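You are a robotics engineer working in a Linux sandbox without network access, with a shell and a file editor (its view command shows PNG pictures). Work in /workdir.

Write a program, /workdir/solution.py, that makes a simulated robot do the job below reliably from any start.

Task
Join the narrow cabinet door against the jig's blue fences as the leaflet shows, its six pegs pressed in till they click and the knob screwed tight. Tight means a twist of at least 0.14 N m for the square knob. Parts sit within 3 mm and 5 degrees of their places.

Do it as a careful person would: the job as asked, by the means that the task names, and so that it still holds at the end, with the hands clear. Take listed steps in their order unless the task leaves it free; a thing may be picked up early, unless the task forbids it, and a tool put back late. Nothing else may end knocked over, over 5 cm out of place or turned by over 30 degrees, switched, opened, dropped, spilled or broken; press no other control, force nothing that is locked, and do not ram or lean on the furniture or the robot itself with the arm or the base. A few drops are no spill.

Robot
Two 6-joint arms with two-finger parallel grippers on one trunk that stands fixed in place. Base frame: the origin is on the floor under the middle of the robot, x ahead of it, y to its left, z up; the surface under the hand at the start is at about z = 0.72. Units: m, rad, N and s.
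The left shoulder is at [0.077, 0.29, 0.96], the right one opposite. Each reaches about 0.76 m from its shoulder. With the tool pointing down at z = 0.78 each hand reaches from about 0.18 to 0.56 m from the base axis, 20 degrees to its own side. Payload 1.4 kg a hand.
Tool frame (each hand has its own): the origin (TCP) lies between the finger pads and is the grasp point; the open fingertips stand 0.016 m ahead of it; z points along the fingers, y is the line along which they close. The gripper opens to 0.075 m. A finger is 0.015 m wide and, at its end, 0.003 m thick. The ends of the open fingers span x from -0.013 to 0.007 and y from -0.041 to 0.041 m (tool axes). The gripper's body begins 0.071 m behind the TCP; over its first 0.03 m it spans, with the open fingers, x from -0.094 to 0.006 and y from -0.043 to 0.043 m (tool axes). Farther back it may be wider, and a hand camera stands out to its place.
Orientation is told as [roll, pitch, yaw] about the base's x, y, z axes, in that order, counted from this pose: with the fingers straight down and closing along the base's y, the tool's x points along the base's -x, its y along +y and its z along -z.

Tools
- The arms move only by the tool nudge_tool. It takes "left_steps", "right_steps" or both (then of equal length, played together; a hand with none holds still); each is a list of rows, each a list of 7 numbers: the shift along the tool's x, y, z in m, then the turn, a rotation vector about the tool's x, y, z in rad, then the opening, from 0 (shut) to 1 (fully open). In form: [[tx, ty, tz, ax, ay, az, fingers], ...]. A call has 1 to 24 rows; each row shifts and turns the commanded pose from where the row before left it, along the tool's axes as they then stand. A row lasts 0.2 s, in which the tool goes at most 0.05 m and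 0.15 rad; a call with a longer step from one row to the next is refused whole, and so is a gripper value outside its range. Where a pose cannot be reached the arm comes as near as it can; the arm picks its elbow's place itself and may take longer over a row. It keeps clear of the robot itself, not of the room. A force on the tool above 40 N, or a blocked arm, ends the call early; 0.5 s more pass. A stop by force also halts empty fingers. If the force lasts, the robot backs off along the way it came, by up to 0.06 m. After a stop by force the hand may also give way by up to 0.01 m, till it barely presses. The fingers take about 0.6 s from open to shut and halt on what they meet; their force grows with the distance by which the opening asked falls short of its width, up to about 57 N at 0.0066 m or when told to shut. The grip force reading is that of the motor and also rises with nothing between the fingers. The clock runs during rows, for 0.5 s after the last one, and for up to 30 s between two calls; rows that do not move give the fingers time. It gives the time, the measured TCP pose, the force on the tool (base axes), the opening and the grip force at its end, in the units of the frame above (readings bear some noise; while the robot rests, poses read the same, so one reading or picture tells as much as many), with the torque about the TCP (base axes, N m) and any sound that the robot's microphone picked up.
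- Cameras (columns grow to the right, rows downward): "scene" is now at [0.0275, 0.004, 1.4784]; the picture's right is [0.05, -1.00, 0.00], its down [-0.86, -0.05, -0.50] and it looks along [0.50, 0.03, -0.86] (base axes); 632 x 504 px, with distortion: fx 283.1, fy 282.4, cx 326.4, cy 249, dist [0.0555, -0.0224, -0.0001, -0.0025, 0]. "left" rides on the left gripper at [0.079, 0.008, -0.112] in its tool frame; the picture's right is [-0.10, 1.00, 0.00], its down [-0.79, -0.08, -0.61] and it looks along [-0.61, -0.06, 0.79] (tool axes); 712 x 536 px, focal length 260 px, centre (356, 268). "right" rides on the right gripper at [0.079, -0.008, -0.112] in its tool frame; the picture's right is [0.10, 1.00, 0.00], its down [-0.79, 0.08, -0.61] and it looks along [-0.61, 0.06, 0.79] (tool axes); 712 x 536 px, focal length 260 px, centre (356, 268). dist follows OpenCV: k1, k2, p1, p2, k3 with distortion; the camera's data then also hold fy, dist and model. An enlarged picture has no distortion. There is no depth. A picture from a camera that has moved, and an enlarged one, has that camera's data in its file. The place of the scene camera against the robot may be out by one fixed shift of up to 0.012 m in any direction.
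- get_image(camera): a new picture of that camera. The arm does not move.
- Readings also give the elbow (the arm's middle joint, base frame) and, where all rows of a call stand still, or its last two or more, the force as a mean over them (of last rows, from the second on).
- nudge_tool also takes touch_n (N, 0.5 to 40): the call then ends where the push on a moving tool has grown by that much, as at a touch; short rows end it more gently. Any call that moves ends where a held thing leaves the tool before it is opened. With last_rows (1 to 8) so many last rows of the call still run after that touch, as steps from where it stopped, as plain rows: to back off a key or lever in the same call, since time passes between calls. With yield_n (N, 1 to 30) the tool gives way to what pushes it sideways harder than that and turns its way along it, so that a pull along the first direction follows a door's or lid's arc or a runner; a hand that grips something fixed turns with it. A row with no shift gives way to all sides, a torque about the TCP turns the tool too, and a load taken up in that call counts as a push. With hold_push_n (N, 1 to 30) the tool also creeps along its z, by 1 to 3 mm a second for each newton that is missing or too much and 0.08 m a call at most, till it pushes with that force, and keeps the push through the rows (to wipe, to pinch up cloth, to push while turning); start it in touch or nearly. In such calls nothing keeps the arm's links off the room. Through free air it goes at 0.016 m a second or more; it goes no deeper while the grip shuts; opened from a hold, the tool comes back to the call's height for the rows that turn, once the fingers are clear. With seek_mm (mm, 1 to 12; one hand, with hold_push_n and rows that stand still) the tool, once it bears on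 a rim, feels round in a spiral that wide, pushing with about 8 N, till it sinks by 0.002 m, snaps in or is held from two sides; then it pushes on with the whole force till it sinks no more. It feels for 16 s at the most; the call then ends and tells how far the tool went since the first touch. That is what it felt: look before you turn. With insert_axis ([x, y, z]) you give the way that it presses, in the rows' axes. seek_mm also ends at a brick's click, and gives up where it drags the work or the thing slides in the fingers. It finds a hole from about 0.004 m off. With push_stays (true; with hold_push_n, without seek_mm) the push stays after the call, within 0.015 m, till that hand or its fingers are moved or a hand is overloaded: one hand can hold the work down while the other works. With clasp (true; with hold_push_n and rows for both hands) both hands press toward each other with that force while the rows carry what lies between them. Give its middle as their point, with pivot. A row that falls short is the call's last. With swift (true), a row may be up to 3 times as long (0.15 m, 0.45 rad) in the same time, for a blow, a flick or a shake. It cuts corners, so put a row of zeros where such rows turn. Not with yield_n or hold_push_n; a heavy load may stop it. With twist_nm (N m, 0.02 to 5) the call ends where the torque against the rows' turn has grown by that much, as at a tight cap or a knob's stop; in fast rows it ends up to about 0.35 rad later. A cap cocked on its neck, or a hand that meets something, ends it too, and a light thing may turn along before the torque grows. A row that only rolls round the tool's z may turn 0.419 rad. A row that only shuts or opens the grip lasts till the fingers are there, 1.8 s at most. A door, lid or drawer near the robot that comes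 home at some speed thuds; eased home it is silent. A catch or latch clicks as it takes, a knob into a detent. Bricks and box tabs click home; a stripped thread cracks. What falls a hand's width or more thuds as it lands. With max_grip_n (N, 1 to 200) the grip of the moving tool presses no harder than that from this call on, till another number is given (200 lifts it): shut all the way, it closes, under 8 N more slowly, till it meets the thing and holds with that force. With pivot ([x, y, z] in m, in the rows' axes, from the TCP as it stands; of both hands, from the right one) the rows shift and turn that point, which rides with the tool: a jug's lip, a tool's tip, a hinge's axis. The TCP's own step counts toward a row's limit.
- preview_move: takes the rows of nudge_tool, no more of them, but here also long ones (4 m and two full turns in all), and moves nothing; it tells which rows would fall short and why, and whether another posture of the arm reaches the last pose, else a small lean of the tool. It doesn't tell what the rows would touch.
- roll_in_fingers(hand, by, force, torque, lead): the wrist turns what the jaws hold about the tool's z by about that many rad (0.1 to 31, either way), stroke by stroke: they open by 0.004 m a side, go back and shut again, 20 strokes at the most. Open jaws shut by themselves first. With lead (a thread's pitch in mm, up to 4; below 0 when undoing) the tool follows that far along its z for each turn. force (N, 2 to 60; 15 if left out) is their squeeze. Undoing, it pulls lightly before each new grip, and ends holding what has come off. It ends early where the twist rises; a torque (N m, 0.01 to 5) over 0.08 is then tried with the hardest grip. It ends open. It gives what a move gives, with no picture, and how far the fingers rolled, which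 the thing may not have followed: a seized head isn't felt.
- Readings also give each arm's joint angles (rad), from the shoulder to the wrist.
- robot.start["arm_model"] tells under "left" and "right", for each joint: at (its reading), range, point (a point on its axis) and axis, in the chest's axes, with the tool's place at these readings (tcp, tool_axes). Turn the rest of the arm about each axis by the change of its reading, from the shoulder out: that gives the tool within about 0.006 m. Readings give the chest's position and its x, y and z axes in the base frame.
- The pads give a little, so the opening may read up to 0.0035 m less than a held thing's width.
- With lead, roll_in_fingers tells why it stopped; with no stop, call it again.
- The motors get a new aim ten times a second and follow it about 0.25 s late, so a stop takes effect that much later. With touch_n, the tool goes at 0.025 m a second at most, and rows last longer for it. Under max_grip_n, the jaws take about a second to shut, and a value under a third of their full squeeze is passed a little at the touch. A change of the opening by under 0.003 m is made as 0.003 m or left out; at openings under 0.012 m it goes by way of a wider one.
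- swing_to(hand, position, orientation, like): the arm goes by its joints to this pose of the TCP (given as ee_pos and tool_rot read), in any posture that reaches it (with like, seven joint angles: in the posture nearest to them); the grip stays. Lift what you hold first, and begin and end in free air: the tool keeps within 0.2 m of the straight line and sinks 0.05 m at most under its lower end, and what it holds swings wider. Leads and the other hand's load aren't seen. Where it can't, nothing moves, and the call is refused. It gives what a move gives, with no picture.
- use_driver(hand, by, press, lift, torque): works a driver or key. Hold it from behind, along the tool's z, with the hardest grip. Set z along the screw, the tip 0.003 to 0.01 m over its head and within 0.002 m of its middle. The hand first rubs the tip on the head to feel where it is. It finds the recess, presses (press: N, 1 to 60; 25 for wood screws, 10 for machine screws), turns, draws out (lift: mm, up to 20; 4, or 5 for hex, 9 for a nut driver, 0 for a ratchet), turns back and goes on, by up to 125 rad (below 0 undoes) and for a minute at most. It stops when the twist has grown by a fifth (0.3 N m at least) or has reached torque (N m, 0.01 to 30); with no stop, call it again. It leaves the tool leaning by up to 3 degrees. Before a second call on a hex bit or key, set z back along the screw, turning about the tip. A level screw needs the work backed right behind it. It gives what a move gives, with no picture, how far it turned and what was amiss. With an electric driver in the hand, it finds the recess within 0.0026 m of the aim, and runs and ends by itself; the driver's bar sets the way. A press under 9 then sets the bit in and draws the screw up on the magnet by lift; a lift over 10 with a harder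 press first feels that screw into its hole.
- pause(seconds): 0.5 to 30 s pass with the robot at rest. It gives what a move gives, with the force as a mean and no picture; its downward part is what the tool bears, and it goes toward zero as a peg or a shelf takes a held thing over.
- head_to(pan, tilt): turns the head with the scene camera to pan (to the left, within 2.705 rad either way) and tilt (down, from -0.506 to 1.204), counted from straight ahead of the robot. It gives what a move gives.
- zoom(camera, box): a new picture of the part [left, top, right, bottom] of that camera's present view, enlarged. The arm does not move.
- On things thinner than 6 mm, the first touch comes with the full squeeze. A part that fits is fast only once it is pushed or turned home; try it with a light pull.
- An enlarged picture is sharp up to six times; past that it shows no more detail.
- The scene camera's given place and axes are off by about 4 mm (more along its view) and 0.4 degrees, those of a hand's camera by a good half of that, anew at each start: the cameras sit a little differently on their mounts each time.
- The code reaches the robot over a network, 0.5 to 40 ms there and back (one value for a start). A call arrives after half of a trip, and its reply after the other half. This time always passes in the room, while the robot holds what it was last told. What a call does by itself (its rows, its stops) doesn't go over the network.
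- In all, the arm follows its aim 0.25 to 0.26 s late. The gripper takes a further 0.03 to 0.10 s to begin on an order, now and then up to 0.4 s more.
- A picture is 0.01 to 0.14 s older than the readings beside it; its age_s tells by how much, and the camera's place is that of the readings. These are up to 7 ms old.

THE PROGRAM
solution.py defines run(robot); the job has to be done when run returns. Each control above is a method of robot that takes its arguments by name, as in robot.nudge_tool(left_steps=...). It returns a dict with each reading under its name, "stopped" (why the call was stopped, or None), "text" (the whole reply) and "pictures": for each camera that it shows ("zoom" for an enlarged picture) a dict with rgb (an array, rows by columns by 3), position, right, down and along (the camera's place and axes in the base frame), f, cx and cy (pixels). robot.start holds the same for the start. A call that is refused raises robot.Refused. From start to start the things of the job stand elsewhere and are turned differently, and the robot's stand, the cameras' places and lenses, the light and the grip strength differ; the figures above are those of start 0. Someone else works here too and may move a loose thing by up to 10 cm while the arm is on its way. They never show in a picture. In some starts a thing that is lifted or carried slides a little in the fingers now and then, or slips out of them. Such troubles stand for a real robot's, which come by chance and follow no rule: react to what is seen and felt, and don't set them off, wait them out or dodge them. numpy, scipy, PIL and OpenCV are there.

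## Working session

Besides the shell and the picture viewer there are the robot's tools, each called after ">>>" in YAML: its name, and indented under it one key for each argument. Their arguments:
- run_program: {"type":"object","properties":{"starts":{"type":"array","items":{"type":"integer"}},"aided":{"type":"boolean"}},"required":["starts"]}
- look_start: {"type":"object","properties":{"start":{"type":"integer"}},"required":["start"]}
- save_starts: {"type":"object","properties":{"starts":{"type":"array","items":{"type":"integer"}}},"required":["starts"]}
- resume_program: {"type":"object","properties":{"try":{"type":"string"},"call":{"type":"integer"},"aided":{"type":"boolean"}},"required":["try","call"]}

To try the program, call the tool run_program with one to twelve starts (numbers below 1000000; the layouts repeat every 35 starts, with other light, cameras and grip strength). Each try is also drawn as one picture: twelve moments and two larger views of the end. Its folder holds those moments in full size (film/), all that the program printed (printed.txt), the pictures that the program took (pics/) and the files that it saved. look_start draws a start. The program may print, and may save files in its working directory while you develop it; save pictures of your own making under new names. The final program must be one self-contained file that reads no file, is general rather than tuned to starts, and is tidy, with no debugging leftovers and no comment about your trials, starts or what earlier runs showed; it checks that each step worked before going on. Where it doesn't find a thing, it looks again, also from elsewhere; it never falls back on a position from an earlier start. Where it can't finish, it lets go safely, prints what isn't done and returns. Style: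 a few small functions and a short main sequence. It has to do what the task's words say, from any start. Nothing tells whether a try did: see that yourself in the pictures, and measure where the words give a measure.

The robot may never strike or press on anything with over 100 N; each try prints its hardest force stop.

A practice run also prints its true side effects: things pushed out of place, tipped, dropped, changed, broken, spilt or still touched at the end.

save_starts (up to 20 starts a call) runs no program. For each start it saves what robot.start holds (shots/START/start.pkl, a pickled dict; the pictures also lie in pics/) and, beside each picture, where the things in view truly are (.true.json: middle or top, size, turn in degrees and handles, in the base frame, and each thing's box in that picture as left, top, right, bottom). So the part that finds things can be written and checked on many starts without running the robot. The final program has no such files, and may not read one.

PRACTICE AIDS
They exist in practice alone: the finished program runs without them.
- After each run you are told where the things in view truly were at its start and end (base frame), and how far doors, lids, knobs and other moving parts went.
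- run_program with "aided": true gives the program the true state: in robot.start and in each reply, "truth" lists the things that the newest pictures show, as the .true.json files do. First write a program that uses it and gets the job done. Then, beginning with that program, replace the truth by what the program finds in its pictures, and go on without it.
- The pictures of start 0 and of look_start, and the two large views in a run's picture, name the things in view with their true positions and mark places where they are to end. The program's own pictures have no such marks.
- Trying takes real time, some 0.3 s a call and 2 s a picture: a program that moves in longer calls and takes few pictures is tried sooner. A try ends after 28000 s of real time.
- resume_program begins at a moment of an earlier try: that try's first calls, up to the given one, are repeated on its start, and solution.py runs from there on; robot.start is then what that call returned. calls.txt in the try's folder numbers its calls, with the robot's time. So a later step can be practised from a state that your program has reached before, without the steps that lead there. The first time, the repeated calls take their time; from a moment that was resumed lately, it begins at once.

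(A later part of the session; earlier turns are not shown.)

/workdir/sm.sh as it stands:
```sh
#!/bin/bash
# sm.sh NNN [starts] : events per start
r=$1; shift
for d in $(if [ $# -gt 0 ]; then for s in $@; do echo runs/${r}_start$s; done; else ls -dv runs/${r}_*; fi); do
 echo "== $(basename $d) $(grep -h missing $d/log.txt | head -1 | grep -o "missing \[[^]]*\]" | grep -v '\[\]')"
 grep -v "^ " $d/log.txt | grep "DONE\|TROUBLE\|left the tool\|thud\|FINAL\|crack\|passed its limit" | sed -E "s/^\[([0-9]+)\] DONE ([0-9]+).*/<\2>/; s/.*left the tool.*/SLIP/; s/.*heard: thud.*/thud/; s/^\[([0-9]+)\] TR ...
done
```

>>> run_program:
  starts: [105,106,107,108,109,110,111,112,113,114,115,116]

```text
start 105: the program ran to its end; ended at 1711 s after 1437 calls; force stops 0; side effects: none; picture: runs/046_start105/film.png
truly, at the start (base frame, m): door stile middle [0.411, 0.11, 0.729], turned -90.0 degrees; door stile middle [0.344, 0.085, 0.729], turned 87.0 degrees; door rail middle [0.398, 0.464, 0.729], turned -99.0 degrees; door rail middle [0.378, 0.33, 0.729], turned -107.0 degrees; knob rail middle [0.51, 0.411, 0.735], turned 42.0 degrees; raised panel middle [0.399, -0.322, 0.729], turned -159.0 degrees; raised panel middle [0.452, -0.163, 0.729], turned -57.0 degrees; walnut peg middle [0.573, -0.091, 0.727], turned 126.0 degrees; walnut peg middle [0.55, -0.18, 0.737], turned -90.0 degrees; walnut peg middle [0.497, -0.301, 0.727], turned 64.0 degrees; walnut peg middle [0.61, -0.093, 0.727], turned -129.0 degrees; walnut peg middle [0.6, -0.18, 0.737], turned -90.0 degrees; walnut peg middle [0.6, -0.226, 0.737], turned -90.0 degrees; square knob middle [0.665, 0.387, 0.732], turned 21.0 degrees; peg holder middle [0.575, -0.18, 0.729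], turned -90.0 degrees
truly, at the end (base frame, m): door stile middle [0.604, 0.11, 0.741], turned -90.0 degrees; door stile middle [0.516, 0.11, 0.741], turned 90.0 degrees; door rail middle [0.56, 0.11, 0.741], turned -90.0 degrees; door rail middle [0.56, 0.255, 0.741], turned -90.0 degrees; knob rail middle [0.56, -0.035, 0.747], turned 90.0 degrees; raised panel middle [0.56, 0.037, 0.741], turned -90.0 degrees; raised panel middle [0.56, 0.182, 0.741], turned -90.0 degrees; walnut peg middle [0.525, 0.11, 0.751], turned 65.0 degrees; walnut peg middle [0.595, -0.035, 0.75], turned -75.0 degrees; walnut peg middle [0.595, 0.11, 0.75], turned -164.0 degrees; walnut peg middle [0.595, 0.255, 0.75], turned -105.0 degrees; walnut peg middle [0.637, -0.175, 0.731], turned -145.0 degrees; walnut peg middle [0.525, -0.035, 0.75], turned -60.0 degrees; square knob middle [0.665, 0.387, 0.732], turned 21.0 degrees; peg holder middle [0.578, -0.181, 0.729], turned -89.0 degrees; leaflet middle [0.777, 0.078, 0.853], turned -93.0 degrees
FAILED Trouble(Trouble('the peg is not where it was'))

start 106: the program ran to its end; ended at 1392 s after 1215 calls; force stops 0; side effects: none; picture: runs/046_start106/film.png
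truly, at the start (base frame, m): door stile middle [0.365, 0.084, 0.729], turned -88.0 degrees; door stile middle [0.292, 0.078, 0.729], turned 86.0 degrees; door rail middle [0.306, 0.455, 0.729], turned 23.0 degrees; door rail middle [0.313, 0.331, 0.729], turned 179.0 degrees; knob rail middle [0.403, 0.358, 0.735], turned 38.0 degrees; raised panel middle [0.647, -0.318, 0.729], turned -133.0 degrees; raised panel middle [0.319, -0.181, 0.729], turned 40.0 degrees; walnut peg middle [0.423, -0.126, 0.727], turned 111.0 degrees; walnut peg middle [0.462, -0.189, 0.727], turned -80.0 degrees; walnut peg middle [0.43, -0.266, 0.727], turned -115.0 degrees; walnut peg middle [0.495, -0.1, 0.727], turned -14.0 degrees; walnut peg middle [0.619, -0.16, 0.737], turned -72.0 degrees; walnut peg middle [0.633, -0.203, 0.737], turned -72.0 degrees; square knob middle [0.426, 0.462, 0.732], turned -118.0 degrees; peg holder middle [0.596, -0.167, 0.729], turned -72.0 degrees
truly, at the end (base frame, m): door stile middle [0.554, 0.11, 0.741], turned -90.0 degrees; door stile middle [0.466, 0.11, 0.741], turned 90.0 degrees; door rail middle [0.51, 0.255, 0.741], turned -90.0 degrees; door rail middle [0.51, 0.11, 0.741], turned 90.0 degrees; knob rail middle [0.51, -0.035, 0.747], turned 90.0 degrees; raised panel middle [0.51, 0.183, 0.741], turned -90.0 degrees; raised panel middle [0.51, 0.037, 0.741], turned 90.0 degrees; walnut peg middle [0.545, 0.255, 0.75], turned 90.0 degrees; walnut peg middle [0.475, 0.111, 0.751], turned -149.0 degrees; walnut peg middle [0.506, 0.081, 0.758], turned 21.0 degrees; walnut peg middle [0.545, 0.11, 0.75], turned 77.0 degrees; walnut peg middle [0.545, -0.035, 0.75], turned -56.0 degrees; walnut peg middle [0.475, -0.035, 0.75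], turned -57.0 degrees; square knob middle [0.426, 0.462, 0.732], turned -118.0 degrees; small teal t-shirt middle [0.487, -0.611, 0.746], its own corners (two of the hem, then the upper outer ends) [[0.505, -0.619, 0.721], [0.471, -0.56, 0.721], [0.449, -0.524, 0.725], [0.553, -0.684, 0.721]], the middle of its top edge [0.487, -0.496, 0.721], 24% lying open
FAILED Trouble(Trouble('no peg is in sight'))

start 107: the program ran to its end; ended at 2153 s after 1682 calls; force stops 0; side effects: none; picture: runs/046_start107/film.png
truly, at the start (base frame, m): door stile middle [0.367, -0.023, 0.729], turned -92.0 degrees; door stile middle [0.282, 0.015, 0.729], turned 89.0 degrees; door rail middle [0.43, 0.319, 0.729], turned 26.0 degrees; door rail middle [0.304, 0.281, 0.729], turned -141.0 degrees; knob rail middle [0.424, 0.232, 0.735], turned -89.0 degrees; raised panel middle [0.387, -0.257, 0.729], turned 21.0 degrees; raised panel middle [0.423, -0.399, 0.729], turned 171.0 degrees; walnut peg middle [0.496, -0.225, 0.737], turned -92.0 degrees; walnut peg middle [0.494, -0.271, 0.737], turned -92.0 degrees; walnut peg middle [0.493, -0.317, 0.737], turned -92.0 degrees; walnut peg middle [0.642, -0.266, 0.727], turned 32.0 degrees; walnut peg middle [0.655, -0.225, 0.727], turned 140.0 degrees; walnut peg middle [0.6, -0.377, 0.727], turned -108.0 degrees; square knob middle [0.625, 0.267, 0.732], turned 172.0 degrees; peg holder middle [0.519, -0.271, 0.729], turned -92.0 degrees
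truly, at the end (base frame, m): door stile middle [0.554, 0.008, 0.741], turned -90.0 degrees; door stile middle [0.466, 0.009, 0.741], turned 90.0 degrees; door rail middle [0.51, 0.153, 0.741], turned 90.0 degrees; door rail middle [0.51, 0.008, 0.741], turned -90.0 degrees; knob rail middle [0.509, -0.137, 0.747], turned -90.0 degrees; raised panel middle [0.509, -0.064, 0.741], turned 90.0 degrees; raised panel middle [0.51, 0.081, 0.741], turned -90.0 degrees; walnut peg middle [0.474, -0.136, 0.75], turned -92.0 degrees; walnut peg middle [0.544, -0.137, 0.75], turned -77.0 degrees; walnut peg middle [0.545, 0.008, 0.75], turned -96.0 degrees; walnut peg middle [0.545, 0.153, 0.75], turned 100.0 degrees; walnut peg middle [0.475, 0.009, 0.75], turned 168.0 degrees; walnut peg middle [0.475, 0.154, 0.751], turned 60.0 degrees; square knob middle [0.509, -0.137, 0.764], turned 136.0 degrees
done

start 108: the program ran to its end; ended at 2432 s after 1880 calls; force stops 0; side effects: none; picture: runs/046_start108/film.png
truly, at the start (base frame, m): door stile middle [0.32, 0.05, 0.729], turned -90.0 degrees; door stile middle [0.226, 0.014, 0.729], turned 89.0 degrees; door rail middle [0.3, 0.378, 0.729], turned -131.0 degrees; door rail middle [0.27, 0.264, 0.729], turned -88.0 degrees; knob rail middle [0.457, 0.359, 0.735], turned -158.0 degrees; raised panel middle [0.243, -0.247, 0.729], turned -106.0 degrees; raised panel middle [0.343, -0.196, 0.729], turned -104.0 degrees; walnut peg middle [0.447, -0.154, 0.727], turned 101.0 degrees; walnut peg middle [0.45, -0.23, 0.737], turned -90.0 degrees; walnut peg middle [0.348, -0.325, 0.727], turned 42.0 degrees; walnut peg middle [0.585, -0.09, 0.727], turned 30.0 degrees; walnut peg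 middle [0.599, -0.201, 0.727], turned 115.0 degrees; walnut peg middle [0.625, -0.274, 0.727], turned 168.0 degrees; square knob middle [0.533, 0.374, 0.732], turned 20.0 degrees; peg holder middle [0.475, -0.23, 0.729], turned -90.0 degrees
truly, at the end (base frame, m): door stile middle [0.504, 0.059, 0.741], turned -90.0 degrees; door stile middle [0.416, 0.06, 0.741], turned 90.0 degrees; door rail middle [0.46, 0.204, 0.741], turned -90.0 degrees; door rail middle [0.46, 0.059, 0.741], turned -90.0 degrees; knob rail middle [0.46, -0.085, 0.747], turned 89.0 degrees; raised panel middle [0.46, -0.013, 0.741], turned -90.0 degrees; raised panel middle [0.46, 0.132, 0.741], turned -90.0 degrees; walnut peg middle [0.425, 0.205, 0.751], turned -150.0 degrees; walnut peg middle [0.495, -0.086, 0.75], turned -105.0 degrees; walnut peg middle [0.425, -0.085, 0.75], turned 152.0 degrees; walnut peg middle [0.495, 0.059, 0.75], turned 165.0 degrees; walnut peg middle [0.495, 0.204, 0.75], turned 106.0 degrees; walnut peg middle [0.425, 0.06, 0.75], turned -120.0 degrees; square knob middle [0.46, -0.085, 0.764], turned -45.0 degrees; small teal t-shirt middle [0.437, -0.661, 0.746], its own corners (two of the hem, then the upper outer ends) [[0.455, -0.669, 0.721], [0.421, -0.61, 0.721], [0.399, -0.574, 0.725], [0.503, -0.734, 0.721]], the middle of its top edge [0.437, -0.546, 0.721], 24% lying open
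truly, parts that move: right hall chest top drawer slides from 0 (shut) to 250 (open) mm: 0 at the start, 0 to 0 on the way, 0 at the end
done

start 109: the program ran to its end; ended at 2714 s after 2088 calls; force stops 0; side effects: none; picture: runs/046_start109/film.png
truly, at the start (base frame, m): door stile middle [0.381, 0.097, 0.729], turned -92.0 degrees; door stile middle [0.297, 0.119, 0.729], turned 94.0 degrees; door rail middle [0.355, 0.435, 0.729], turned -38.0 degrees; door rail middle [0.452, 0.331, 0.729], turned 85.0 degrees; knob rail middle [0.506, 0.425, 0.735], turned -120.0 degrees; raised panel middle [0.37, -0.171, 0.729], turned -174.0 degrees; raised panel middle [0.419, -0.326, 0.729], turned -16.0 degrees; walnut peg middle [0.358, -0.107, 0.727], turned 104.0 degrees; walnut peg middle [0.457, -0.156, 0.727], turned 156.0 degrees; walnut peg middle [0.536, -0.283, 0.727], turned 123.0 degrees; walnut peg middle [0.578, -0.09, 0.727], turned -68.0 degrees; walnut peg middle [0.622, -0.232, 0.727], turned -41.0 degrees; walnut peg middle [0.676, -0.283, 0.727], turned -155.0 degrees; square knob middle [0.601, 0.332, 0.732], turned -133.0 degrees; peg holder middle [0.525, -0.18, 0.729], turned -90.0 degrees
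truly, at the end (base frame, m): door stile middle [0.465, 0.109, 0.741], turned 90.0 degrees; door stile middle [0.553, 0.108, 0.741], turned -90.0 degrees; door rail middle [0.51, 0.254, 0.741], turned -90.0 degrees; door rail middle [0.509, 0.109, 0.741], turned 90.0 degrees; knob rail middle [0.509, -0.036, 0.747], turned -90.0 degrees; raised panel middle [0.509, 0.182, 0.741], turned 90.0 degrees; raised panel middle [0.509, 0.037, 0.741], turned 90.0 degrees; walnut peg middle [0.474, -0.036, 0.751], turned 120.0 degrees; walnut peg middle [0.544, -0.037, 0.75], turned -78.0 degrees; walnut peg middle [0.475, 0.254, 0.751], turned -75.0 degrees; walnut peg middle [0.545, 0.253, 0.751], turned 89.0 degrees; walnut peg middle [0.544, 0.108, 0.751], turned -149.0 degrees; walnut peg middle [0.474, 0.109, 0.75], turned -44.0 degrees; square knob middle [0.509, -0.036, 0.764], turned 150.0 degrees; small teal t-shirt middle [0.487, -0.611, 0.746], its own corners (two of the hem, then the upper outer ends) [[0.505, -0.619, 0.721], [0.471, -0.56, 0.721], [0.449, -0.524, 0.725], [0.553, -0.684, 0.721]], the middle of its top edge [0.487, -0.496, 0.721], 24% lying open
truly, parts that move: right hall chest top drawer slides from 0 (shut) to 250 (open) mm: 0 at the start, 0 to 0 on the way, 0 at the end
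done

start 110: the program ran to its end; ended at 2366 s after 1782 calls; force stops 0; side effects: none; picture: runs/046_start110/film.png
truly, at the start (base frame, m): door stile middle [0.32, 0.007, 0.729], turned -91.0 degrees; door stile middle [0.225, -0.01, 0.729], turned 90.0 degrees; door rail middle [0.42, 0.281, 0.729], turned -44.0 degrees; door rail middle [0.265, 0.259, 0.729], turned -29.0 degrees; knob rail middle [0.578, 0.349, 0.735], turned 70.0 degrees; raised panel middle [0.28, -0.321, 0.729], turned 94.0 degrees; raised panel middle [0.42, -0.433, 0.729], turned -153.0 degrees; walnut peg middle [0.45, -0.234, 0.737], turned -90.0 degrees; walnut peg middle [0.45, -0.28, 0.737], turned -90.0 degrees; walnut peg middle [0.385, -0.238, 0.727], turned 105.0 degrees; walnut peg middle [0.584, -0.211, 0.727], turned -178.0 degrees; walnut peg middle [0.548, -0.288, 0.727], turned 45.0 degrees; walnut peg middle [0.574, -0.331, 0.727], turned -166.0 degrees; square knob middle [0.541, 0.279, 0.732], turned 90.0 degrees; peg holder middle [0.475, -0.28, 0.729], turned -90.0 degrees
truly, at the end (base frame, m): door stile middle [0.504, 0.009, 0.741], turned -90.0 degrees; door stile middle [0.416, 0.01, 0.741], turned 90.0 degrees; door rail middle [0.46, 0.154, 0.741], turned -91.0 degrees; door rail middle [0.46, 0.009, 0.741], turned -91.0 degrees; knob rail middle [0.46, -0.136, 0.747], turned 89.0 degrees; raised panel middle [0.46, -0.063, 0.741], turned -90.0 degrees; raised panel middle [0.46, 0.082, 0.741], turned -90.0 degrees; walnut peg middle [0.495, -0.136, 0.75], turned -59.0 degrees; walnut peg middle [0.425, -0.135, 0.75], turned -45.0 degrees; walnut peg middle [0.495, 0.009, 0.75], turned -164.0 degrees; walnut peg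 middle [0.425, 0.155, 0.751], turned 63.0 degrees; walnut peg middle [0.425, 0.01, 0.751], turned -124.0 degrees; walnut peg middle [0.495, 0.154, 0.751], turned 92.0 degrees; square knob middle [0.46, -0.136, 0.764], turned 45.0 degrees; small teal t-shirt middle [0.437, -0.711, 0.746], its own corners (two of the hem, then the upper outer ends) [[0.455, -0.719, 0.721], [0.421, -0.66, 0.721], [0.399, -0.624, 0.725], [0.503, -0.784, 0.721]], the middle of its top edge [0.437, -0.596, 0.721], 24% lying open
truly, parts that move: right hall chest top drawer slides from 0 (shut) to 250 (open) mm: 0 at the start, 0 to 0 on the way, 0 at the end
done

start 111: the program ran to its end; ended at 3005 s after 2405 calls; force stops 0; side effects: none; picture: runs/046_start111/film.png
truly, at the start (base frame, m): door stile middle [0.419, 0.061, 0.729], turned -89.0 degrees; door stile middle [0.346, 0.106, 0.729], turned 86.0 degrees; door rail middle [0.353, 0.329, 0.729], turned 120.0 degrees; door rail middle [0.519, 0.296, 0.729], turned 100.0 degrees; knob rail middle [0.625, 0.394, 0.735], turned 82.0 degrees; raised panel middle [0.346, -0.168, 0.729], turned 86.0 degrees; raised panel middle [0.426, -0.34, 0.729], turned -12.0 degrees; walnut peg middle [0.504, -0.131, 0.727], turned 105.0 degrees; walnut peg middle [0.495, -0.19, 0.727], turned 148.0 degrees; walnut peg middle [0.513, -0.301, 0.727], turned 128.0 degrees; walnut peg middle [0.564, -0.14, 0.727], turned 53.0 degrees; walnut peg middle [0.651, -0.207, 0.727], turned 46.0 degrees; walnut peg middle [0.633, -0.315, 0.727], turned 140.0 degrees; square knob middle [0.607, 0.328, 0.732], turned -86.0 degrees; peg holder middle [0.575, -0.23, 0.729], turned -90.0 degrees
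truly, at the end (base frame, m): door stile middle [0.604, 0.059, 0.741], turned -90.0 degrees; door stile middle [0.516, 0.06, 0.741], turned 90.0 degrees; door rail middle [0.56, 0.204, 0.741], turned 90.0 degrees; door rail middle [0.56, 0.059, 0.741], turned 90.0 degrees; knob rail middle [0.56, -0.086, 0.747], turned -90.0 degrees; raised panel middle [0.56, 0.131, 0.741], turned 90.0 degrees; raised panel middle [0.56, -0.013, 0.741], turned 90.0 degrees; walnut peg middle [0.525, 0.205, 0.751], turned 105.0 degrees; walnut peg middle [0.595, -0.086, 0.75], turned 146.0 degrees; walnut peg middle [0.525, -0.085, 0.75], turned -152.0 degrees; walnut peg middle [0.595, 0.204, 0.75], turned -150.0 degrees; walnut peg middle [0.525, 0.06, 0.75], turned -151.0 degrees; walnut peg middle [0.595, 0.059, 0.75], turned 149.0 degrees; square knob middle [0.56, -0.086, 0.764], turned -120.0 degrees
truly, parts that move: right hall chest top drawer slides from 0 (shut) to 250 (open) mm: 0 at the start, 0 to 0 on the way, 0 at the end
done

start 112: the program ran to its end; ended at 1417 s after 1182 calls; force stops 2, the hardest at 40 N; side effects: cd peg5 is still touched; picture: runs/046_start112/film.png
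truly, at the start (base frame, m): door stile middle [0.362, -0.038, 0.729], turned -90.0 degrees; door stile middle [0.294, -0.082, 0.729], turned 91.0 degrees; door rail middle [0.56, 0.301, 0.729], turned 54.0 degrees; door rail middle [0.291, 0.202, 0.729], turned 35.0 degrees; knob rail middle [0.347, 0.316, 0.735], turned 12.0 degrees; raised panel middle [0.309, -0.426, 0.729], turned -103.0 degrees; raised panel middle [0.416, -0.465, 0.729], turned 73.0 degrees; walnut peg middle [0.311, -0.309, 0.727], turned 138.0 degrees; walnut peg middle [0.375, -0.289, 0.727], turned -127.0 degrees; walnut peg middle [0.549, -0.256, 0.727], turned 179.0 degrees; walnut peg middle [0.637, -0.312, 0.727], turned 87.0 degrees; square knob middle [0.452, 0.215, 0.732], turned -15.0 degrees; peg holder middle [0.525, -0.33, 0.729], turned -90.0 degrees; right hall chest top drawer middle [0.628, 0.7, 0.705], slid to 0.0 (shut 0.0, open 0.25)
truly, at the end (base frame, m): door stile middle [0.554, -0.041, 0.741], turned -90.0 degrees; door stile middle [0.466, -0.04, 0.741], turned 90.0 degrees; door rail middle [0.51, -0.04, 0.741], turned 90.0 degrees; door rail middle [0.51, 0.105, 0.741], turned -90.0 degrees; knob rail middle [0.509, -0.185, 0.747], turned 90.0 degrees; raised panel middle [0.51, 0.032, 0.741], turned 90.0 degrees; raised panel middle [0.51, -0.113, 0.741], turned -90.0 degrees; walnut peg middle [0.544, -0.041, 0.75], turned -106.0 degrees; walnut peg middle [0.475, -0.04, 0.75], turned 118.0 degrees; walnut peg middle [0.271, 0.151, 0.749], turned -73.0 degrees
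truly, parts that move: right hall chest top drawer slides from 0 (shut) to 250 (open) mm: 0 at the start, 0 to 0 on the way, 0 at the end
FAILED ValueError('not enough values to unpack (expected 5, got 0)')

start 113: the program ran to its end; ended at 2276 s after 1798 calls; force stops 0; side effects: none; picture: runs/046_start113/film.png
truly, at the start (base frame, m): door stile middle [0.368, 0.089, 0.729], turned -88.0 degrees; door stile middle [0.283, 0.072, 0.729], turned 91.0 degrees; door rail middle [0.287, 0.383, 0.729], turned 21.0 degrees; door rail middle [0.38, 0.435, 0.729], turned -172.0 degrees; knob rail middle [0.495, 0.38, 0.735], turned 104.0 degrees; raised panel middle [0.302, -0.227, 0.729], turned -76.0 degrees; raised panel middle [0.423, -0.176, 0.729], turned -87.0 degrees; walnut peg middle [0.492, -0.127, 0.737], turned -85.0 degrees; walnut peg middle [0.495, -0.173, 0.737], turned -85.0 degrees; walnut peg middle [0.493, -0.323, 0.727], turned -22.0 degrees; walnut peg middle [0.666, -0.141, 0.727], turned -164.0 degrees; walnut peg middle [0.593, -0.236, 0.727], turned -89.0 degrees; walnut peg middle [0.633, -0.328, 0.727], turned -11.0 degrees; square knob middle [0.616, 0.434, 0.732], turned -109.0 degrees; small teal t-shirt middle [0.487, -0.611, 0.746], its own corners (two of the hem, then the upper outer ends) [[0.505, -0.619, 0.721], [0.471, -0.56, 0.721], [0.449, -0.524, 0.725], [0.553, -0.684, 0.721]], the middle of its top edge [0.487, -0.496, 0.721], 24% lying open
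truly, at the end (base frame, m): door stile middle [0.554, 0.108, 0.741], turned -90.0 degrees; door stile middle [0.465, 0.11, 0.741], turned 90.0 degrees; door rail middle [0.51, 0.254, 0.741], turned -91.0 degrees; door rail middle [0.51, 0.109, 0.741], turned 89.0 degrees; knob rail middle [0.509, -0.036, 0.747], turned 89.0 degrees; raised panel middle [0.51, 0.181, 0.741], turned -91.0 degrees; raised panel middle [0.51, 0.037, 0.741], turned -91.0 degrees; walnut peg middle [0.474, -0.035, 0.75], turned -76.0 degrees; walnut peg middle [0.545, -0.037, 0.751], turned -71.0 degrees; walnut peg middle [0.474, 0.11, 0.751], turned 152.0 degrees; walnut peg middle [0.474, 0.255, 0.75], turned 75.0 degrees; walnut peg middle [0.545, 0.253, 0.75], turned 121.0 degrees; walnut peg middle [0.545, 0.108, 0.751], turned -180.0 degrees; square knob middle [0.509, -0.036, 0.764], turned 150.0 degrees; small teal t-shirt middle [0.487, -0.611, 0.746], its own corners (two of the hem, then the upper outer ends) [[0.505, -0.619, 0.721], [0.471, -0.56, 0.721], [0.449, -0.524, 0.725], [0.553, -0.684, 0.721]], the middle of its top edge [0.487, -0.496, 0.721], 24% lying open
truly, parts that move: right hall chest top drawer slides from 0 (shut) to 250 (open) mm: 0 at the start, 0 to 0 on the way, 0 at the end
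done

start 114: the program ran to its end; ended at 2623 s after 2064 calls; force stops 0; side effects: none; picture: runs/046_start114/film.png
truly, at the start (base frame, m): door stile middle [0.364, -0.036, 0.729], turned -92.0 degrees; door stile middle [0.276, -0.025, 0.729], turned 89.0 degrees; door rail middle [0.301, 0.246, 0.729], turned -104.0 degrees; door rail middle [0.472, 0.239, 0.729], turned -3.0 degrees; knob rail middle [0.665, 0.237, 0.735], turned -161.0 degrees; raised panel middle [0.286, -0.293, 0.729], turned -52.0 degrees; raised panel middle [0.402, -0.332, 0.729], turned -104.0 degrees; walnut peg middle [0.388, -0.229, 0.727], turned 169.0 degrees; walnut peg middle [0.5, -0.33, 0.737], turned -90.0 degrees; walnut peg middle [0.462, -0.39, 0.727], turned 157.0 degrees; walnut peg middle [0.523, -0.234, 0.727], turned -56.0 degrees; walnut peg middle [0.58, -0.325, 0.727], turned 39.0 degrees; walnut peg middle [0.732, -0.325, 0.727], turned -103.0 degrees; square knob middle [0.532, 0.267, 0.732], turned 117.0 degrees; peg holder middle [0.525, -0.33, 0.729], turned -90.0 degrees
truly, at the end (base frame, m): door stile middle [0.554, -0.043, 0.741], turned -90.0 degrees; door stile middle [0.465, -0.041, 0.741], turned 90.0 degrees; door rail middle [0.51, 0.103, 0.741], turned -92.0 degrees; door rail middle [0.51, -0.042, 0.741], turned -91.0 degrees; knob rail middle [0.509, -0.187, 0.747], turned 88.0 degrees; raised panel middle [0.509, -0.114, 0.741], turned 89.0 degrees; raised panel middle [0.51, 0.031, 0.741], turned -91.0 degrees; walnut peg middle [0.474, -0.186, 0.751], turned 133.0 degrees; walnut peg middle [0.545, -0.188, 0.751], turned -73.0 degrees; walnut peg middle [0.545, -0.043, 0.751], turned -75.0 degrees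; walnut peg middle [0.474, -0.041, 0.75], turned 83.0 degrees; walnut peg middle [0.474, 0.104, 0.75], turned -135.0 degrees; walnut peg middle [0.545, 0.102, 0.75], turned -90.0 degrees; square knob middle [0.509, -0.187, 0.764], turned 43.0 degrees
truly, parts that move: right hall chest top drawer slides from 0 (shut) to 250 (open) mm: 0 at the start, 0 to 0 on the way, 0 at the end
done

start 115: the program ran to its end; ended at 651 s after 481 calls; force stops 0; side effects: none; picture: runs/046_start115/film.png
truly, at the start (base frame, m): door stile middle [0.361, 0.06, 0.729], turned -90.0 degrees; door stile middle [0.28, 0.18, 0.729], turned 89.0 degrees; door rail middle [0.38, 0.316, 0.729], turned 39.0 degrees; door rail middle [0.61, 0.347, 0.729], turned 38.0 degrees; knob rail middle [0.533, 0.44, 0.735], turned -91.0 degrees; raised panel middle [0.297, -0.24, 0.729], turned 65.0 degrees; raised panel middle [0.396, -0.233, 0.729], turned -95.0 degrees; walnut peg middle [0.457, -0.165, 0.727], turned -154.0 degrees; walnut peg middle [0.502, -0.218, 0.737], turned -92.0 degrees; walnut peg middle [0.384, -0.344, 0.727], turned 155.0 degrees; walnut peg middle [0.731, -0.2, 0.727], turned -3.0 degrees; walnut peg middle [0.628, -0.252, 0.727], turned -19.0 degrees; walnut peg middle [0.742, -0.297, 0.727], turned -82.0 degrees; square knob middle [0.517, 0.377, 0.732], turned 9.0 degrees; peg holder middle [0.527, -0.219, 0.729], turned -92.0 degrees; leaflet middle [0.719, 0.044, 0.853], turned -93.0 degrees
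truly, at the end (base frame, m): door stile middle [0.554, 0.06, 0.741], turned -90.0 degrees; door stile middle [0.28, 0.18, 0.729], turned 89.0 degrees; door rail middle [0.51, 0.205, 0.741], turned 90.0 degrees; door rail middle [0.51, 0.06, 0.741], turned 90.0 degrees; knob rail middle [0.54, 0.447, 0.735], turned -90.0 degrees; raised panel middle [0.511, 0.133, 0.741], turned 90.0 degrees; raised panel middle [0.51, -0.012, 0.741], turned -90.0 degrees; walnut peg middle [0.457, -0.165, 0.727], turned -154.0 degrees; walnut peg middle [0.502, -0.218, 0.737], turned -92.0 degrees; walnut peg middle [0.384, -0.344, 0.727], turned 155.0 degrees; walnut peg middle [0.628, -0.252, 0.727], turned -19.0 degrees; walnut peg middle [0.742, -0.297, 0.727], turned -82.0 degrees; square knob middle [0.517, 0.377, 0.732], turned 9.0 degrees; small teal t-shirt middle [0.487, -0.661, 0.746], its own corners (two of the hem, then the upper outer ends) [[0.505, -0.669, 0.721], [0.471, -0.61, 0.721], [0.449, -0.574, 0.725], [0.553, -0.734, 0.721]], the middle of its top edge [0.487, -0.546, 0.721], 24% lying open
truly, parts that move: right hall chest top drawer slides from 0 (shut) to 250 (open) mm: 0 at the start, 0 to 0 on the way, 0 at the end
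FAILED Trouble(Trouble("the knob rail can't be taken"))

start 116: the program ran to its end; ended at 16 s after 15 calls; force stops 0; side effects: none; picture: runs/046_start116/film.png
truly, at the start (base frame, m): door stile middle [0.261, 0.06, 0.729], turned -90.0 degrees; door stile middle [0.188, 0.034, 0.729], turned 90.0 degrees; door rail middle [0.229, 0.41, 0.729], turned -64.0 degrees; door rail middle [0.219, 0.308, 0.729], turned -90.0 degrees; knob rail middle [0.369, 0.368, 0.735], turned -52.0 degrees; raised panel middle [0.28, -0.362, 0.729], turned 91.0 degrees; raised panel middle [0.403, -0.418, 0.729], turned -129.0 degrees; walnut peg middle [0.299, -0.11, 0.731], turned 168.0 degrees; walnut peg middle [0.357, -0.233, 0.727], turned 94.0 degrees; walnut peg middle [0.253, -0.172, 0.727], turned 48.0 degrees; walnut peg middle [0.476, -0.14, 0.727], turned -27.0 degrees; walnut peg middle [0.465, -0.239, 0.737], turned -89.0 degrees; walnut peg middle [0.465, -0.285, 0.737], turned -89.0 degrees; square knob middle [0.478, 0.338, 0.732], turned -93.0 degrees; peg holder middle [0.44, -0.24, 0.729], turned -89.0 degrees; leaflet middle [0.648, 0.063, 0.853], turned -102.0 degrees
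truly, at the end (base frame, m): door stile middle [0.261, 0.06, 0.729], turned -90.0 degrees; door stile middle [0.188, 0.034, 0.729], turned 90.0 degrees; door rail middle [0.229, 0.41, 0.729], turned -64.0 degrees; door rail middle [0.219, 0.308, 0.729], turned -90.0 degrees; knob rail middle [0.369, 0.368, 0.735], turned -52.0 degrees; raised panel middle [0.28, -0.362, 0.729], turned 91.0 degrees; raised panel middle [0.403, -0.418, 0.729], turned -129.0 degrees; walnut peg middle [0.299, -0.11, 0.731], turned 168.0 degrees; walnut peg middle [0.357, -0.233, 0.727], turned 94.0 degrees; walnut peg middle [0.253, -0.172, 0.727], turned 48.0 degrees; walnut peg middle [0.476, -0.14, 0.727], turned -27.0 degrees; walnut peg middle [0.465, -0.239, 0.737], turned -89.0 degrees; walnut peg middle [0.465, -0.285, 0.737], turned -89.0 degrees; square knob middle [0.478, 0.338, 0.732], turned -93.0 degrees; leaflet middle [0.648, 0.063, 0.853], turned -102.0 degrees; small teal t-shirt middle [0.387, -0.661, 0.746], its own corners (two of the hem, then the upper outer ends) [[0.405, -0.669, 0.721], [0.371, -0.61, 0.721], [0.349, -0.574, 0.725], [0.453, -0.734, 0.721]], the middle of its top edge [0.387, -0.546, 0.721], 24% lying open
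FAILED Trouble('there is no free way')
```

```bash
cd /workdir; W=900 bash sm.sh 046
```

```text
== 046_start105 
<9> 806:lose<check_hold 'the peg has slipped out of the fingers' <11> 1169:draw_out<fetch "the peg can't be taken" 1206:travel<put_down 'the place is out of reach' 1310:fetch<fit_in 'the peg could not be brought into reach' 1343:find_peg_again<pick 'the peg is not where it was' 1385:lose<check_hold 'the peg has slipped out of the fingers' 1398:find_peg_again<pick 'the peg is not where it was' 1425:search<any 'no peg is in sight' 1437:find_peg_again<draw_out 'the peg is not where it was' 

== 046_start106 
<8> 723:peg_height<set_peg 'the peg is not in its hole' <9> SLIP 813:lose<send 'the peg has slipped out of the fingers' <11> 1166:search<any 'no peg is in sight' 1173:search<any 'no peg is in sight' 1180:search<any 'no peg is in sight' 1187:search<any 'no peg is in sight' 1194:search<any 'no peg is in sight' 1201:search<any 'no peg is in sight' 1208:search<any 'no peg is in sight' 1215:search<any 'no peg is in sight' 

== 046_start107 
<13> [1682] FINAL [[-1.5, -2.8, -0.2], [-1.5, -2.5, -0.3], [-1.2, -2.2, -0.3], [-1.4, -2.2, -0.3], [-1.7, -1.5, -0.1], [-2.0, -1.9, -0.2], [-0.8, -1.6, -0.2]] 

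== 046_start108 
<5> 414:find_again<pick 'the stile is not where it was' 440:find_again<pick 'the stile is not where it was' 491:find_again<come_beside 'the stile is not where it was' 499:search<any 'no stile is in sight' 527:find_again<come_beside 'the stile is not where it was' <8> 1031:peg_height<set_peg 'the peg is not in its hole' 1047:peg_height<set_peg 'the peg is not in its hole' <13> [1880] FINAL [[-0.8, -1.5, -0.0], [-1.5, -1.6, -0.1], [-0.9, -1.0, -0.2], [-1.3, -1.3, -0.1], [-1.3, -0.6, -0.3], [-1.7, -0.6, -0.1], [-0.5, -0.6, -0.1]] 

== 046_start109 
<8> SLIP 833:lose<send 'the peg has slipped out of the fingers' <13> [2088] FINAL [[-1.6, -2.1, -0.3], [-1.3, -1.9, -0.5], [-1.5, -1.4, -0.2], [-1.7, -1.5, -0.4], [-2.2, -0.7, -0.2], [-2.4, -1.4, -0.4], [-1.0, -1.0, -0.3]] 

== 046_start110 
63:find_again<come_beside 'the stile is not where it was' <12> 1395:move<stroke 'the way is out of reach' 1655:move<stroke 'the way is out of reach' <13> [1782] FINAL [[-0.9, -1.5, -0.0], [-1.5, -1.5, -0.4], [-1.1, -1.4, -0.2], [-1.6, -1.2, -0.3], [-1.4, -0.8, -0.2], [-1.7, -0.8, -0.4], [-0.8, -0.2, -0.0]] 

== 046_start111 
<1> 152:find_again<pick 'the panel is not where it was' <3> SLIP 297:lose<send 'the panel has slipped out of the fingers' <11> 1692:close_on<pick "the fingers don't get round the peg" <12> SLIP 1884:lose<send 'the knob has slipped out of the fingers' <13> [2405] FINAL [[-1.2, -1.8, -0.1], [-1.8, -1.6, -0.2], [-0.9, -1.8, -0.2], [-1.5, -1.4, -0.0], [-1.2, -0.9, -0.2], [-1.1, -1.3, -0.1], [-0.5, -0.9, -0.0]] 

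== 046_start112 
<2> FORCE40 FORCE40 <3> 335:find_again<come_beside 'the panel is not where it was' <10> 

== 046_start113 
<3> 298:_answer<call 'it found no way there; nothing moved' <8> 826:fit_in<set_peg 'the peg does not go into its place' <13> [1798] FINAL [[-1.2, -2.2, -0.1], [-1.8, -1.6, -0.7], [-1.0, -1.8, -0.6], [-2.1, -1.4, -0.6], [-1.3, -0.7, -0.5], [-0.2, -1.1, -0.7], [-1.2, -0.4, -0.1]] 

== 046_start114 
<0> 93:find_again<pick 'the rail is not where it was' <10> SLIP 1170:lose<send 'the peg has slipped out of the fingers' <11> 1368:find_peg_again<pick 'the peg is not where it was' 1379:find_peg_again<pick 'the peg is not where it was' <13> [2064] FINAL [[-0.9, -3.1, -0.1], [-1.8, -2.4, -0.5], [-0.9, -2.6, -0.3], [-2.0, -2.5, -0.2], [-1.5, -1.9, -0.3], [-2.0, -2.2, -0.3], [-1.4, -1.0, -0.1]] 

== 046_start115 
<4> 352:find_again<draw_out 'the knob rail is not where it was' 377:find_again<draw_out 'the knob rail is not where it was' 400:find_again<draw_out 'the knob rail is not where it was' 436:find_again<draw_out 'the knob rail is not where it was' 461:find_again<draw_out 'the knob rail is not where it was' 469:draw_out<fetch "the knob rail can't be taken" 475:draw_out<fetch "the knob rail can't be taken" 481:draw_out<fetch "the knob rail can't be taken" 

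== 046_start116 missing ['stile']
```

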